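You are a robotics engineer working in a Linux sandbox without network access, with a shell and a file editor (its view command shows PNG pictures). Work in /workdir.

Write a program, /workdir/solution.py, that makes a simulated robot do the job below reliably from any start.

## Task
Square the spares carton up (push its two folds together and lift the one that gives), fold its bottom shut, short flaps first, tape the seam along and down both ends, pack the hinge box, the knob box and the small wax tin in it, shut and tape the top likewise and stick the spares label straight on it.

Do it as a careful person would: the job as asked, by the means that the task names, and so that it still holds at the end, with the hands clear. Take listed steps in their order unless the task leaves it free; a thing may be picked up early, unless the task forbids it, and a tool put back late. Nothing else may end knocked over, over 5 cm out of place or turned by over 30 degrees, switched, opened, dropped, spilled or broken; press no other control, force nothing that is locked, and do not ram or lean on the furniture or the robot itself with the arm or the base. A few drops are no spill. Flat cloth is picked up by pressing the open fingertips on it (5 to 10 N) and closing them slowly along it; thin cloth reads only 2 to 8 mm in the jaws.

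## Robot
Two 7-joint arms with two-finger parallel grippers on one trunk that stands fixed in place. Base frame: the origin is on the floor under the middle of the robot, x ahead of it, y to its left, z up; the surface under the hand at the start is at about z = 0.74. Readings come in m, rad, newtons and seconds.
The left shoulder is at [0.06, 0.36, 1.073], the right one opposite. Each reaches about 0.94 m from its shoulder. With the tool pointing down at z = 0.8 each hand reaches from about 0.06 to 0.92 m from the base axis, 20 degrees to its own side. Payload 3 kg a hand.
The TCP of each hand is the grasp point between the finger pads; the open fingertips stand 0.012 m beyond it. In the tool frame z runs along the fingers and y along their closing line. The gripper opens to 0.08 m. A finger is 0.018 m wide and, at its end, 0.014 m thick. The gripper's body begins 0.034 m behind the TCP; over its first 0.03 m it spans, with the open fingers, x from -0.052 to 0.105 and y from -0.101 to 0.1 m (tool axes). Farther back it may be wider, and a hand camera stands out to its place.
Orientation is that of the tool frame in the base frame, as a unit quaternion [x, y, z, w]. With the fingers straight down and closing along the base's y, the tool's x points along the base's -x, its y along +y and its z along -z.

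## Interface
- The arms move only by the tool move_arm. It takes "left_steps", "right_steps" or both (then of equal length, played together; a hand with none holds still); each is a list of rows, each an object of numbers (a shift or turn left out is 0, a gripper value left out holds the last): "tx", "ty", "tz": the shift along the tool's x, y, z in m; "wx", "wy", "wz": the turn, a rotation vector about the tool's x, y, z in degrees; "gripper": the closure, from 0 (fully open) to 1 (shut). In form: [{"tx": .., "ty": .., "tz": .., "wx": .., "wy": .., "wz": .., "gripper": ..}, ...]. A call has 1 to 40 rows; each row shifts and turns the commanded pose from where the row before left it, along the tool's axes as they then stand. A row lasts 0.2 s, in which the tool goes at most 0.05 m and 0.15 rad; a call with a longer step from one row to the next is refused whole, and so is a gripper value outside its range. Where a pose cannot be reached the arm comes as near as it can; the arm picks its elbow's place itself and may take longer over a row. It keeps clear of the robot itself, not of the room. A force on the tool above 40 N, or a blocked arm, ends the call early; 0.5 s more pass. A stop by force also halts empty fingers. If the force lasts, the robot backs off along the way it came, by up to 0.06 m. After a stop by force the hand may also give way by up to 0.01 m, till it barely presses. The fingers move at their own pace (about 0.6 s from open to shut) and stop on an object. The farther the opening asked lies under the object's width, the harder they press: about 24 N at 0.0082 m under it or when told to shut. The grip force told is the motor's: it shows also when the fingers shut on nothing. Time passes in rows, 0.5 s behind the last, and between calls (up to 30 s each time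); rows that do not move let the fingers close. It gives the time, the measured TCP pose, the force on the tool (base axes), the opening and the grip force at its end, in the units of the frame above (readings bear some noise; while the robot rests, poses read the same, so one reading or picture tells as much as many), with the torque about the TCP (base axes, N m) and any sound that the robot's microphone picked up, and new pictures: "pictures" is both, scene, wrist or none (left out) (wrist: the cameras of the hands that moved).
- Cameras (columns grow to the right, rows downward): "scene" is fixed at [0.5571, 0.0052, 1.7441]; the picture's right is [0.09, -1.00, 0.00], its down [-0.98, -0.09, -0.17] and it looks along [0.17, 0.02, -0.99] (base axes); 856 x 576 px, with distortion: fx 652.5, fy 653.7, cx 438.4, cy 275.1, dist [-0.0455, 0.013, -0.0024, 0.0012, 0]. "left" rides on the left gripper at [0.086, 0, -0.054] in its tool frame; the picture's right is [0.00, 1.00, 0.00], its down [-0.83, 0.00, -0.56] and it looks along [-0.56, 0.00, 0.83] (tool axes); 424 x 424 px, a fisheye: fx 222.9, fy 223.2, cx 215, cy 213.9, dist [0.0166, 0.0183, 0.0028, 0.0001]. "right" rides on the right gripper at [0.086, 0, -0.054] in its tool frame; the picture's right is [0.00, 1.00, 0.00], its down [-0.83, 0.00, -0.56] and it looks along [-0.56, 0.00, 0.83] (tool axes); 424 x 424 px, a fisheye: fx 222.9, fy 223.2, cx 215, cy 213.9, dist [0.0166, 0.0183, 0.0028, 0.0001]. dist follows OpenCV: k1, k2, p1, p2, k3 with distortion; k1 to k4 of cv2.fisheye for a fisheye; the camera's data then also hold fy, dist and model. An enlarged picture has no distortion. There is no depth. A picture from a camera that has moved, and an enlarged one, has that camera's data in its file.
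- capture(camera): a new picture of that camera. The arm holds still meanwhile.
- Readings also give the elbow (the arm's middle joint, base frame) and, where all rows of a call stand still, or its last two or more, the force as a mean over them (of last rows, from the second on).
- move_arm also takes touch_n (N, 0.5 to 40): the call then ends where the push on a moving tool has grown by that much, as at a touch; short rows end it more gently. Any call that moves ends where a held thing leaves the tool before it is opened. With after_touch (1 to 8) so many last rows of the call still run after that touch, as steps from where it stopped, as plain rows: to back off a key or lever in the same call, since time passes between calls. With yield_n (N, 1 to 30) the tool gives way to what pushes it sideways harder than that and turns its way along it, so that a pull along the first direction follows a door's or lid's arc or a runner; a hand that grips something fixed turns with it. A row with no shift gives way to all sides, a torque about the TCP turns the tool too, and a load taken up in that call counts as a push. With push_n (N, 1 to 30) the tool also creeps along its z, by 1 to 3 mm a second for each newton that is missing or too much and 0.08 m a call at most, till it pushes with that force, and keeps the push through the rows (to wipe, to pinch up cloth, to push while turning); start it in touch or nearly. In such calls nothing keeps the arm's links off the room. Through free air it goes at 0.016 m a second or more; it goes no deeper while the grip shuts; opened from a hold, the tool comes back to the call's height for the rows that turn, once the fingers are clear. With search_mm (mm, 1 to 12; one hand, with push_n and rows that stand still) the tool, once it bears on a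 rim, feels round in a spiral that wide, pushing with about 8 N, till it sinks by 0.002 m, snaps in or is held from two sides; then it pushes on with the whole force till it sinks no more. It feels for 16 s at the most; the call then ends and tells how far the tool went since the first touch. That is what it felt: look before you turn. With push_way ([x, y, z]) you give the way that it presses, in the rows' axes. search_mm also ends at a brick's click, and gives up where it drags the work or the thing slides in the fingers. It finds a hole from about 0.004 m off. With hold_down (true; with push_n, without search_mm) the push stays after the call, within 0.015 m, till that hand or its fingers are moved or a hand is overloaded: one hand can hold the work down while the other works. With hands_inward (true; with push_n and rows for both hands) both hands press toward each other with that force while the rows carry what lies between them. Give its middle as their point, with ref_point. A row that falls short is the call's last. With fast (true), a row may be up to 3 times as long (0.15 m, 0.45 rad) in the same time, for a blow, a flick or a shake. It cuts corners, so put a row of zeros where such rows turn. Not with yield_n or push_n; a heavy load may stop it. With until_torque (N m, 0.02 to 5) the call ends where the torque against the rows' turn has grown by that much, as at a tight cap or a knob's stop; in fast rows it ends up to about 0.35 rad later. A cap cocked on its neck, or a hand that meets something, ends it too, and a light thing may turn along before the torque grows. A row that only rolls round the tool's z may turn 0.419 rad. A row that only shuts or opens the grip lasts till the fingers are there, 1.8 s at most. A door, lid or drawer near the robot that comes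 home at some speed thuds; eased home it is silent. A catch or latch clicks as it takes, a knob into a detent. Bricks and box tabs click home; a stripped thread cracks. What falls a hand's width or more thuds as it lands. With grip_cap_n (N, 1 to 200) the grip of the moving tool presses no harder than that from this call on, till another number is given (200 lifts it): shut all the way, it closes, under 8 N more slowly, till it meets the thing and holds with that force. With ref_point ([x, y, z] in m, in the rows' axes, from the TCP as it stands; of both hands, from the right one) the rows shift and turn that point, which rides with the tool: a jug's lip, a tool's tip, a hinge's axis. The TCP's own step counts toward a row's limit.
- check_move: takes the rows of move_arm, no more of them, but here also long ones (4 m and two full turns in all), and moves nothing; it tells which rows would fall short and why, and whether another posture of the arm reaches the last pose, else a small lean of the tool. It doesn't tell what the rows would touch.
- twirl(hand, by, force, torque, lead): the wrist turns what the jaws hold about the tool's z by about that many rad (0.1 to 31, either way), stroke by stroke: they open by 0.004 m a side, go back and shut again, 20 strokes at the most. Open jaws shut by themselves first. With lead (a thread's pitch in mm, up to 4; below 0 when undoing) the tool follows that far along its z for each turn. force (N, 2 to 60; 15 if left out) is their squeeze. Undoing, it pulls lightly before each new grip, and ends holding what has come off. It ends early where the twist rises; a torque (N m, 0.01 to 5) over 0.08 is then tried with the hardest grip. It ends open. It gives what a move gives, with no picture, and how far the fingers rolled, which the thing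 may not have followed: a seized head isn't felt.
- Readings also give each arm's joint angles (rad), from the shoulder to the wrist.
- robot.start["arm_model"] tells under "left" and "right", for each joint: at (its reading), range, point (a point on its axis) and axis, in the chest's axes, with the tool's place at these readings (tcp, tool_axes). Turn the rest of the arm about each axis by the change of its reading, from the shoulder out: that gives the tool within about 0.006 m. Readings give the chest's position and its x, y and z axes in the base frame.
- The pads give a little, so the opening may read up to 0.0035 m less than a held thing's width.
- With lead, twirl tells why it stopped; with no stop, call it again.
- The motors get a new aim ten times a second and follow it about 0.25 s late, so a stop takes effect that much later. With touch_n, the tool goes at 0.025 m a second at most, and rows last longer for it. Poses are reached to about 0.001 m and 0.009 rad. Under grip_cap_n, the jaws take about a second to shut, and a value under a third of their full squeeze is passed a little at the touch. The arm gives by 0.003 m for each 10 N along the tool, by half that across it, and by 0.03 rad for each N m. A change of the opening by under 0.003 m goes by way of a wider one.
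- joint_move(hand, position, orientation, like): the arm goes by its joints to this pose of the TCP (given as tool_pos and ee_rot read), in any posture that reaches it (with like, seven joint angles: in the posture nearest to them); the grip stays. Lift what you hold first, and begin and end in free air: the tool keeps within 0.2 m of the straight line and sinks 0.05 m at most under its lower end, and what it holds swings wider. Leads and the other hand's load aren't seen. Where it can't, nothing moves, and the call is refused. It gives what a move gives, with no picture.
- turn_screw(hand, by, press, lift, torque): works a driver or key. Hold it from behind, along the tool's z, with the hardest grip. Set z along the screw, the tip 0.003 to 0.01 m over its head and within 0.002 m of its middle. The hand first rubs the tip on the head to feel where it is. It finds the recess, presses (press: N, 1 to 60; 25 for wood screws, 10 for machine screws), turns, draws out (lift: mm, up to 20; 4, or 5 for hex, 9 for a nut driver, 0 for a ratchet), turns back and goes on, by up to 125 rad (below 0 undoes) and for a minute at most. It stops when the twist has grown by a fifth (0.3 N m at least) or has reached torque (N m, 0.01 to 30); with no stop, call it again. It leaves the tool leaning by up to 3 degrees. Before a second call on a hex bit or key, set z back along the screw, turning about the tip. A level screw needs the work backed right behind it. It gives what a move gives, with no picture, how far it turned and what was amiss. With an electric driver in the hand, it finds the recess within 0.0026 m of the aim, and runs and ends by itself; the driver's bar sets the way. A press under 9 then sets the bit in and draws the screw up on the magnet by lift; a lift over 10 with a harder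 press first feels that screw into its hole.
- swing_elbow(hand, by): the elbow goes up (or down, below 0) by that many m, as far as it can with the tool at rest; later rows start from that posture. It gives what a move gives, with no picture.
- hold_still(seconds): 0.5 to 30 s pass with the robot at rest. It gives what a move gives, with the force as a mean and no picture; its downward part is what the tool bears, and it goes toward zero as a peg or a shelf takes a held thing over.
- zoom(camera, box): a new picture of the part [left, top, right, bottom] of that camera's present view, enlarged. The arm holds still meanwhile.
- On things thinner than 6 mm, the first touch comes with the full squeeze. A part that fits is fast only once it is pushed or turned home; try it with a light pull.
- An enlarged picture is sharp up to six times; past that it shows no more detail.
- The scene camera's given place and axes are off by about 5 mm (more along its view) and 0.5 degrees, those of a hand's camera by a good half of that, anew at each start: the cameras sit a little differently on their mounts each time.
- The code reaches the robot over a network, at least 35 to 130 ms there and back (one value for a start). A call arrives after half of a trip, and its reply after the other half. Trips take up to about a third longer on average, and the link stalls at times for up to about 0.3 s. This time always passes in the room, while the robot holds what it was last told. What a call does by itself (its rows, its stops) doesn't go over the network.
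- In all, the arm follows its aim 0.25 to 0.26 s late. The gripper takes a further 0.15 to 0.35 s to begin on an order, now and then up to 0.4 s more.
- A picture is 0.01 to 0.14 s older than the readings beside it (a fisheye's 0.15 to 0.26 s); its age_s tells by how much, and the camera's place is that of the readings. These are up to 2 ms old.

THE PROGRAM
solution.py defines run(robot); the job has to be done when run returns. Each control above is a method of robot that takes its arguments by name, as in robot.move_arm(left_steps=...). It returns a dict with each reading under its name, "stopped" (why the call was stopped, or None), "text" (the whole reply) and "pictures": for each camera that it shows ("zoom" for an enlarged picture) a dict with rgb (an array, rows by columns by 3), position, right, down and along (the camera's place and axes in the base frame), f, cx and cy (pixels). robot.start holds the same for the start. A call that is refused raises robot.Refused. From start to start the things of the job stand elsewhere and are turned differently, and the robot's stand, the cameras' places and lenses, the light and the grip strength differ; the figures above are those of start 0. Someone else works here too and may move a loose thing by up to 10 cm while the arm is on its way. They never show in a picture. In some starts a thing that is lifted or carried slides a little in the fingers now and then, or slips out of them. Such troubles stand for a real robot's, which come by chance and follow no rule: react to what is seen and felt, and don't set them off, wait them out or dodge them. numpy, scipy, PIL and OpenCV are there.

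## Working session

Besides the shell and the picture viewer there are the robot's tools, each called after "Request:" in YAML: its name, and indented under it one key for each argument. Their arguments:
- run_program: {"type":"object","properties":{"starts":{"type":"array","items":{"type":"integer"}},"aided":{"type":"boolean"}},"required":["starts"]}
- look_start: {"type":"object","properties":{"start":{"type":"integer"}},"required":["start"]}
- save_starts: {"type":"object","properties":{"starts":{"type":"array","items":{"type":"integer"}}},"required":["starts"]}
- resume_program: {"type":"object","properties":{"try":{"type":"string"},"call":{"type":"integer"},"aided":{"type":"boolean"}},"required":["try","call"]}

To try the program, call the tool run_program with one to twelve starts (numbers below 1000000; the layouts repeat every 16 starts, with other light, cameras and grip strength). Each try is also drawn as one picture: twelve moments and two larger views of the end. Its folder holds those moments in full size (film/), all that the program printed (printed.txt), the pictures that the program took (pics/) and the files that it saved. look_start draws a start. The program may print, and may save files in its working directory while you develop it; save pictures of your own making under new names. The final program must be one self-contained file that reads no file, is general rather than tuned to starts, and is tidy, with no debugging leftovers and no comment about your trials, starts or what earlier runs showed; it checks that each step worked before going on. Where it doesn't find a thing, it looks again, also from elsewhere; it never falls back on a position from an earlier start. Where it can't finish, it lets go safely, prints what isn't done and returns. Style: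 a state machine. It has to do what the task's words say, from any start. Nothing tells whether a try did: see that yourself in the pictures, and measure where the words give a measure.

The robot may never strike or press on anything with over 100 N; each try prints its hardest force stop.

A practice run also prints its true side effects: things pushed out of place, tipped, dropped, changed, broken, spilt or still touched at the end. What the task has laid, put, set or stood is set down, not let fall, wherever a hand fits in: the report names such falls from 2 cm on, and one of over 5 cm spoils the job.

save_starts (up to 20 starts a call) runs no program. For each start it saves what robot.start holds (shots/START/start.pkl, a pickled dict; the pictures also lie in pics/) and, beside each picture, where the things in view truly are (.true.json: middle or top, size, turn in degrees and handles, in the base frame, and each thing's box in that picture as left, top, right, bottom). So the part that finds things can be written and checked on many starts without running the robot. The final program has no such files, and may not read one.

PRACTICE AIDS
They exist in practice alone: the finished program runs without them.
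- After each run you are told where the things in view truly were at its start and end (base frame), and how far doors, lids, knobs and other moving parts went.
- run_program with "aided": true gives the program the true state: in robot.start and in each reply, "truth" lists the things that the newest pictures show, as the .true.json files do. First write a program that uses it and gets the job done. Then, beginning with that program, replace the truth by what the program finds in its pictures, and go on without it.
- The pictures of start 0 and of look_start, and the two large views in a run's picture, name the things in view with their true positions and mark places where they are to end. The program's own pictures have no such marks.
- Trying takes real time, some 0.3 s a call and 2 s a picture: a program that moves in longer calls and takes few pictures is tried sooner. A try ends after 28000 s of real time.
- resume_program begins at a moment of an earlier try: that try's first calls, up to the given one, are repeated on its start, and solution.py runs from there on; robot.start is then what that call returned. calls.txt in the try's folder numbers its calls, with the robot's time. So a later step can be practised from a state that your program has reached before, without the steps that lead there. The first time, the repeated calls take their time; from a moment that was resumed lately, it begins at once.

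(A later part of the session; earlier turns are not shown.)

Request:
run_program:
  starts: [219,209,213,200]
  aided: true

```text
start 219: the program ran to its end; ended at 303 s after 124 calls; force stops 3, the hardest at 49 N; side effects: none; picture: runs/039_start219/film.png
truly, at the start (base frame, m): spares carton middle [0.7, 0.0, 0.742], turned -90.0 degrees; hinge box middle [0.707, 0.26, 0.755], turned 89.0 degrees; spares carton inside top [0.655, 0.0, 0.823], turned -90.0 degrees; knob box middle [0.576, 0.214, 0.758], turned -70.0 degrees; small wax tin middle [0.835, 0.223, 0.757], turned -30.0 degrees; spares label middle [0.815, -0.4, 0.815], turned -90.0 degrees; spares carton back bottom flap middle [0.609, -0.16, 0.751], turned to 0.0 degrees (shut 90.0, open 0.0); spares carton back wall middle [0.7, -0.16, 0.751], turned to 178.0 degrees (shut 90.0, open 0.0); red tape gun middle [0.635, -0.466, 0.769], turned 82.0 degrees; spares carton left bottom flap middle [0.613, 0.03, 0.748], turned to 0.0 degrees (shut 90.0, open 0.0); spares carton front bottom flap middle [0.609, 0.0, 0.742], turned to 0.0 degrees (shut 90.0, open 0.0); spares carton back top flap middle [0.791, -0.16, 0.751], turned to 0.0 degrees (shut 90.0, open 0.0); spares carton left wall middle [0.7, 0.03, 0.748], turned to 2.0 degrees (shut 90.0, open 0.0); label feeder middle [0.841, -0.4, 0.777], turned -90.0 degrees; spares carton front top flap middle [0.791, 0.0, 0.742], turned to 0.0 degrees (shut 90.0, open 0.0); spares carton left top flap middle [0.787, 0.03, 0.748], turned to 0.0 degrees (shut 90.0, open 0.0)
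truly, at the end (base frame, m): spares carton middle [0.638, -0.147, 0.871], turned 2.0 degrees; hinge box middle [0.707, 0.26, 0.755], turned 89.0 degrees; spares carton inside top [0.635, -0.065, 0.916], turned 2.0 degrees; knob box middle [0.597, 0.257, 0.758], turned -65.0 degrees; small wax tin middle [0.835, 0.223, 0.757], turned -30.0 degrees; spares label middle [0.815, -0.4, 0.815], turned -90.0 degrees; spares carton front bottom flap middle [0.638, -0.151, 0.963], turned to -6.1 degrees (shut 90.0, open 0.0); spares carton back bottom flap middle [0.648, 0.021, 0.962], turned to -6.7 degrees (shut 90.0, open 0.0); spares carton left bottom flap middle [0.567, -0.07, 0.936], turned to 63.3 degrees (shut 90.0, open 0.0); spares carton right bottom flap middle [0.718, -0.06, 0.935], turned to 64.9 degrees (shut 90.0, open 0.0); spares carton back wall middle [0.648, 0.017, 0.871], turned to 95.4 degrees (shut 90.0, open 0.0); spares carton right wall middle [0.755, -0.062, 0.871], turned to 84.6 degrees (shut 90.0, open 0.0); spares carton left wall middle [0.531, -0.068, 0.871], turned to 84.6 degrees (shut 90.0, open 0.0); spares carton front top flap middle [0.638, -0.147, 0.78], turned to -0.0 degrees (shut 90.0, open 0.0); spares carton back top flap middle [0.648, 0.013, 0.78], turned to 4.7 degrees (shut 90.0, open 0.0); spares carton right top flap middle [0.754, -0.062, 0.784], turned to 0.8 degrees (shut 90.0, open 0.0)
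truly, parts that move: spares carton back bottom flap turns from 90 (shut) to 0 (open) degrees: 0 at the start, -60.7 to 46.4 on the way, -6.7 at the end; spares carton back wall turns from 90 (shut) to 0 (open) degrees: 178 at the start, 45 to 178 on the way, 95.4 at the end; spares carton left bottom flap turns from 90 (shut) to 0 (open) degrees: 0 at the start, 0 to 124.5 on the way, 63.3 at the end; spares carton front bottom flap turns from 90 (shut) to 0 (open) degrees: 0 at the start, -9.8 to 53.9 on the way, -6.1 at the end; spares carton back top flap turns from 90 (shut) to 0 (open) degrees: 0 at the start, -0.6 to 9.9 on the way, 4.7 at the end; spares carton left wall turns from 90 (shut) to 0 (open) degrees: 2 at the start, 2 to 135 on the way, 84.6 at the end; spares carton front top flap turns from 90 (shut) to 0 (open) degrees: 0 at the start, -2.2 to 2.8 on the way, -0 at the end; spares carton left top flap turns from 90 (shut) to 0 (open) degrees: 0 at the start, -1.4 to 0 on the way, -1.1 at the end
fold_long_flaps: the long flaps did not stay folded
turn_lengthwise: the arm stopped in row 4 (right hand): the force on the tool passed its limit at 40 N (the readings are from after the stop); the commanded pose is now the measured one
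spread_back_flap: the arm stopped in row 9 (right hand): the force on the tool passed its limit at 40 N (the readings are from after the stop); the commanded pose is now the measured one
spread_back_flap: the arm stopped in row 8 (left hand): the force on the tool passed its limit at 49 N (the readings are from after the stop); the commanded pose is now the measured one
Not done: fold the bottom shut, tape the bottom, pack the carton, fold the top shut, tape the top, stick the label on.

start 209: the program ran to its end; ended at 142 s after 56 calls; force stops 2, the hardest at 40 N; side effects: none; picture: runs/039_start209/film.png
truly, at the start (base frame, m): spares carton middle [0.695, -0.113, 0.742], turned -73.0 degrees; hinge box middle [0.743, 0.159, 0.755], turned 119.0 degrees; spares carton inside top [0.653, -0.126, 0.823], turned -73.0 degrees; knob box middle [0.575, 0.068, 0.758], turned 6.0 degrees; small wax tin middle [0.898, 0.132, 0.757], turned -172.0 degrees; spares label middle [0.885, -0.467, 0.815], turned -94.0 degrees; spares carton back bottom flap middle [0.656, -0.293, 0.751], turned to 0.0 degrees (shut 90.0, open 0.0); spares carton back wall middle [0.743, -0.265, 0.751], turned to 178.0 degrees (shut 90.0, open 0.0); red tape gun middle [0.666, -0.535, 0.769], turned 65.0 degrees; spares carton front bottom flap middle [0.608, -0.14, 0.742], turned to 0.0 degrees (shut 90.0, open 0.0); spares carton left bottom flap middle [0.603, -0.11, 0.748], turned to 0.0 degrees (shut 90.0, open 0.0); spares carton back top flap middle [0.831, -0.238, 0.751], turned to 0.0 degrees (shut 90.0, open 0.0); spares carton left wall middle [0.686, -0.084, 0.748], turned to 2.0 degrees (shut 90.0, open 0.0); spares carton left top flap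 middle [0.77, -0.058, 0.748], turned to 0.0 degrees (shut 90.0, open 0.0); label feeder middle [0.911, -0.469, 0.777], turned -94.0 degrees; spares carton front top flap middle [0.783, -0.085, 0.742], turned to 0.0 degrees (shut 90.0, open 0.0)
truly, at the end (base frame, m): spares carton middle [0.695, -0.113, 0.742], turned -73.0 degrees; hinge box middle [0.748, 0.254, 0.755], turned 126.0 degrees; spares carton inside top [0.653, -0.126, 0.823], turned -73.0 degrees; knob box middle [0.594, 0.255, 0.758], turned 24.0 degrees; small wax tin middle [0.983, 0.165, 0.757], turned -172.0 degrees; spares label middle [0.885, -0.467, 0.815], turned -94.0 degrees; spares carton back bottom flap middle [0.656, -0.293, 0.751], turned to 0.0 degrees (shut 90.0, open 0.0); spares carton back wall middle [0.743, -0.265, 0.751], turned to 178.0 degrees (shut 90.0, open 0.0); spares carton front bottom flap middle [0.608, -0.14, 0.742], turned to 0.0 degrees (shut 90.0, open 0.0); spares carton left bottom flap middle [0.603, -0.11, 0.748], turned to 0.0 degrees (shut 90.0, open 0.0); red tape gun middle [0.666, -0.535, 0.769], turned 65.0 degrees; spares carton left wall middle [0.686, -0.084, 0.748], turned to 2.0 degrees (shut 90.0, open 0.0); spares carton back top flap middle [0.831, -0.238, 0.751], turned to 0.0 degrees (shut 90.0, open 0.0); spares carton front top flap middle [0.783, -0.085, 0.742], turned to 0.0 degrees (shut 90.0, open 0.0); spares carton left top flap middle [0.77, -0.058, 0.748], turned to 0.0 degrees (shut 90.0, open 0.0)
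truly, parts that move: spares carton back bottom flap turns from 90 (shut) to 0 (open) degrees: 0 at the start, 0 to 0 on the way, 0 at the end; spares carton back wall turns from 90 (shut) to 0 (open) degrees: 178 at the start, 178 to 178 on the way, 178 at the end; spares carton front bottom flap turns from 90 (shut) to 0 (open) degrees: 0 at the start, 0 to 0 on the way, 0 at the end; spares carton left bottom flap turns from 90 (shut) to 0 (open) degrees: 0 at the start, 0 to 0 on the way, 0 at the end; spares carton back top flap turns from 90 (shut) to 0 (open) degrees: 0 at the start, 0 to 0 on the way, 0 at the end; spares carton left wall turns from 90 (shut) to 0 (open) degrees: 2 at the start, 2 to 2 on the way, 2 at the end; spares carton left top flap turns from 90 (shut) to 0 (open) degrees: 0 at the start, 0 to 0 on the way, 0 at the end; spares carton front top flap turns from 90 (shut) to 0 (open) degrees: 0 at the start, 0 to 0 on the way, 0 at the end
clear_space: the fingers missed the small wax tin
stand_up: the arm stopped in row 13 (right hand): the force on the tool passed its limit at 40 N (the readings are from after the stop); the commanded pose is now the measured one
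stand_up: the arm stopped in row 13 (right hand): the force on the tool passed its limit at 40 N (the readings are from after the stop); the commanded pose is now the measured one
Not done: square the carton up, fold the bottom shut, tape the bottom, pack the carton, fold the top shut, tape the top, stick the label on.

start 213: the program ran to its end; ended at 446 s after 187 calls; force stops 1, the hardest at 52 N; side effects: none; picture: runs/039_start213/film.png
truly, at the start (base frame, m): spares carton middle [0.691, 0.095, 0.742], turned -83.0 degrees; hinge box middle [0.897, 0.145, 0.755], turned -113.0 degrees; spares carton inside top [0.647, 0.089, 0.823], turned -83.0 degrees; knob box middle [0.699, 0.306, 0.758], turned 179.0 degrees; small wax tin middle [0.914, 0.37, 0.757], turned 154.0 degrees; spares label middle [0.84, -0.263, 0.815], turned -113.0 degrees; spares carton back bottom flap middle [0.62, -0.076, 0.751], turned to 0.0 degrees (shut 90.0, open 0.0); spares carton back wall middle [0.711, -0.064, 0.751], turned to 178.0 degrees (shut 90.0, open 0.0); red tape gun middle [0.65, -0.374, 0.769], turned 78.0 degrees; spares carton back top flap middle [0.802, -0.053, 0.751], turned to 0.0 degrees (shut 90.0, open 0.0); label feeder middle [0.864, -0.273, 0.777], turned -113.0 degrees; spares carton front bottom flap middle [0.6, 0.083, 0.742], turned to 0.0 degrees (shut 90.0, open 0.0); spares carton left bottom flap middle [0.601, 0.113, 0.748], turned to 0.0 degrees (shut 90.0, open 0.0); spares carton left wall middle [0.687, 0.124, 0.748], turned to 2.0 degrees (shut 90.0, open 0.0); spares carton front top flap middle [0.782, 0.106, 0.742], turned to 0.0 degrees (shut 90.0, open 0.0); spares carton left top flap middle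 [0.774, 0.135, 0.748], turned to 0.0 degrees (shut 90.0, open 0.0)
truly, at the end (base frame, m): spares carton middle [0.625, -0.121, 0.871], turned -2.0 degrees; hinge box middle [0.797, 0.449, 0.755], turned -89.0 degrees; knob box middle [0.693, 0.323, 0.758], turned -180.0 degrees; small wax tin middle [0.696, 0.447, 0.757], turned 161.0 degrees; spares label middle [0.84, -0.263, 0.815], turned -113.0 degrees; spares carton front bottom flap middle [0.626, -0.099, 0.957], turned to 31.7 degrees (shut 90.0, open 0.0); spares carton back bottom flap middle [0.633, 0.04, 0.963], turned to 4.8 degrees (shut 90.0, open 0.0); spares carton left bottom flap middle [0.558, -0.038, 0.92], turned to 87.2 degrees (shut 90.0, open 0.0); spares carton right bottom flap middle [0.701, -0.04, 0.923], turned to 83.0 degrees (shut 90.0, open 0.0); spares carton left wall middle [0.517, -0.035, 0.871], turned to 88.6 degrees (shut 90.0, open 0.0); spares carton back wall middle [0.633, 0.043, 0.871], turned to 91.4 degrees (shut 90.0, open 0.0); spares carton front top flap middle [0.625, -0.121, 0.78], turned to 0.2 degrees (shut 90.0, open 0.0); spares carton left top flap middle [0.516, -0.036, 0.784], turned to -1.4 degrees (shut 90.0, open 0.0); spares carton back top flap middle [0.633, 0.039, 0.78], turned to 5.0 degrees (shut 90.0, open 0.0); spares carton right top flap middle [0.74, -0.042, 0.784], turned to 1.4 degrees (shut 90.0, open 0.0)
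truly, parts that move: spares carton back bottom flap turns from 90 (shut) to 0 (open) degrees: 0 at the start, -63.1 to 62 on the way, 4.8 at the end; spares carton back wall turns from 90 (shut) to 0 (open) degrees: 178 at the start, 45 to 178 on the way, 91.4 at the end; spares carton back top flap turns from 90 (shut) to 0 (open) degrees: 0 at the start, -5 to 18 on the way, 5 at the end; spares carton front bottom flap turns from 90 (shut) to 0 (open) degrees: 0 at the start, -13.7 to 60 on the way, 31.7 at the end; spares carton left bottom flap turns from 90 (shut) to 0 (open) degrees: 0 at the start, 0 to 128.4 on the way, 87.2 at the end; spares carton left wall turns from 90 (shut) to 0 (open) degrees: 2 at the start, 2 to 135 on the way, 88.6 at the end; spares carton front top flap turns from 90 (shut) to 0 (open) degrees: 0 at the start, -3.1 to 15 on the way, 0.2 at the end; spares carton left top flap turns from 90 (shut) to 0 (open) degrees: 0 at the start, -1.9 to 0 on the way, -1.4 at the end
fold_long_flaps: the long flaps did not stay folded
turn_lengthwise: the carton will not turn
spread_back_flap: the arm stopped in row 9 (left hand): the force on the tool passed its limit at 52 N (the readings are from after the stop); the commanded pose is now the measured one
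fold_long_flaps: the long flaps did not stay folded
Not done: fold the bottom shut, tape the bottom, pack the carton, fold the top shut, tape the top, stick the label on.

start 200: the program ran to its end; ended at 348 s after 139 calls; force stops 2, the hardest at 49 N; side effects: none; picture: runs/039_start200/film.png
truly, at the start (base frame, m): spares carton middle [0.732, -0.072, 0.742], turned -94.0 degrees; hinge box middle [0.777, 0.135, 0.755], turned 109.0 degrees; spares carton inside top [0.688, -0.069, 0.823], turned -94.0 degrees; knob box middle [0.681, 0.134, 0.758], turned 74.0 degrees; small wax tin middle [0.581, 0.279, 0.757], turned 45.0 degrees; spares label middle [0.874, -0.389, 0.815], turned -94.0 degrees; spares carton back bottom flap middle [0.629, -0.225, 0.751], turned to 0.0 degrees (shut 90.0, open 0.0); spares carton back wall middle [0.72, -0.231, 0.751], turned to 178.0 degrees (shut 90.0, open 0.0); red tape gun middle [0.707, -0.57, 0.769], turned 98.0 degrees; spares carton back top flap middle [0.812, -0.238, 0.751], turned to 0.0 degrees (shut 90.0, open 0.0); spares carton front bottom flap middle [0.641, -0.065, 0.742], turned to 0.0 degrees (shut 90.0, open 0.0); label feeder middle [0.9, -0.391, 0.777], turned -94.0 degrees; spares carton left bottom flap middle [0.647, -0.035, 0.748], turned to 0.0 degrees (shut 90.0, open 0.0); spares carton left wall middle [0.734, -0.042, 0.748], turned to 2.0 degrees (shut 90.0, open 0.0); spares carton front top flap middle [0.823, -0.079, 0.742], turned to 0.0 degrees (shut 90.0, open 0.0); spares carton left top flap middle [0.822, -0.048, 0.748], turned to 0.0 degrees (shut 90.0, open 0.0)
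truly, at the end (base frame, m): spares carton middle [0.638, -0.164, 0.871], turned 0.0 degrees; hinge box middle [0.819, 0.381, 0.755], turned 128.0 degrees; spares carton inside top [0.638, -0.082, 0.916], turned 0.0 degrees; knob box middle [0.721, 0.282, 0.758], turned 87.0 degrees; small wax tin middle [0.581, 0.279, 0.757], turned 45.0 degrees; spares label middle [0.874, -0.389, 0.815], turned -94.0 degrees; spares carton front bottom flap middle [0.638, -0.144, 0.957], turned to 30.0 degrees (shut 90.0, open 0.0); spares carton back bottom flap middle [0.64, -0.005, 0.962], turned to 5.9 degrees (shut 90.0, open 0.0); spares carton left bottom flap middle [0.568, -0.083, 0.921], turned to 85.9 degrees (shut 90.0, open 0.0); spares carton right bottom flap middle [0.711, -0.082, 0.923], turned to 83.7 degrees (shut 90.0, open 0.0); spares carton left wall middle [0.527, -0.082, 0.871], turned to 89.3 degrees (shut 90.0, open 0.0); spares carton back wall middle [0.64, -0.001, 0.871], turned to 90.7 degrees (shut 90.0, open 0.0); spares carton right wall middle [0.751, -0.082, 0.871], turned to 89.3 degrees (shut 90.0, open 0.0); spares carton front top flap middle [0.638, -0.165, 0.78], turned to -0.3 degrees (shut 90.0, open 0.0); spares carton left top flap middle [0.526, -0.082, 0.784], turned to -1.4 degrees (shut 90.0, open 0.0); spares carton back top flap middle [0.64, -0.004, 0.78], turned to 4.8 degrees (shut 90.0, open 0.0)
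truly, parts that move: spares carton back bottom flap turns from 90 (shut) to 0 (open) degrees: 0 at the start, -63.3 to 46.8 on the way, 5.9 at the end; spares carton back wall turns from 90 (shut) to 0 (open) degrees: 178 at the start, 45 to 178 on the way, 90.7 at the end; spares carton back top flap turns from 90 (shut) to 0 (open) degrees: 0 at the start, -1.2 to 16.7 on the way, 4.8 at the end; spares carton front bottom flap turns from 90 (shut) to 0 (open) degrees: 0 at the start, -13.2 to 59.2 on the way, 30 at the end; spares carton left bottom flap turns from 90 (shut) to 0 (open) degrees: 0 at the start, 0 to 128.9 on the way, 85.9 at the end; spares carton left wall turns from 90 (shut) to 0 (open) degrees: 2 at the start, 2 to 135 on the way, 89.3 at the end; spares carton front top flap turns from 90 (shut) to 0 (open) degrees: 0 at the start, -1 to 4.8 on the way, -0.3 at the end; spares carton left top flap turns from 90 (shut) to 0 (open) degrees: 0 at the start, -2.2 to 0 on the way, -1.4 at the end
fold_long_flaps: the long flaps did not stay folded
turn_lengthwise: the arm stopped in row 1 (right hand): the force on the tool passed its limit at 40 N (the readings are from after the stop); the commanded pose is now the measured one
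spread_back_flap: the arm stopped in row 7 (left hand): the force on the tool passed its limit at 49 N (the readings are from after the stop); the commanded pose is now the measured one
fold_long_flaps: the long flaps did not stay folded
Not done: fold the bottom shut, tape the bottom, pack the carton, fold the top shut, tape the top, stick the label on.
```

```bash
cd /workdir; ls; ls dev; wc -l src/*
```

```text
dev
pics
runs
shots
solution.py
src
start0
tab.py
b.py
c1.py
chk.py
col.py
dry.py
e1.py
e10.py
e11.py
e12.py
e13.py
e14.py
e2.py
e3.py
e4.py
e5.py
e6.py
e7.py
e8.py
e9.py
el.py
harness.py
k1.py
k2.py
k3.py
k4.py
k5.py
k6.py
kin.py
lay.py
lg.py
lib.py
m1.py
mk.sh
mont.py
mt.py
pl.py
pp.sh
rect.py
st1.py
st2.py
st3.py
st4.py
st5.py
st6.py
st7.py
sv.py
v1.py
v2.py
v3.py
v4.py
v5.py
v6.py
v7.py
v8.py
v9.py
x1.py
x2.py
  256 src/p1.py
  314 src/p2.py
  802 src/p3.py
 1372 total
```

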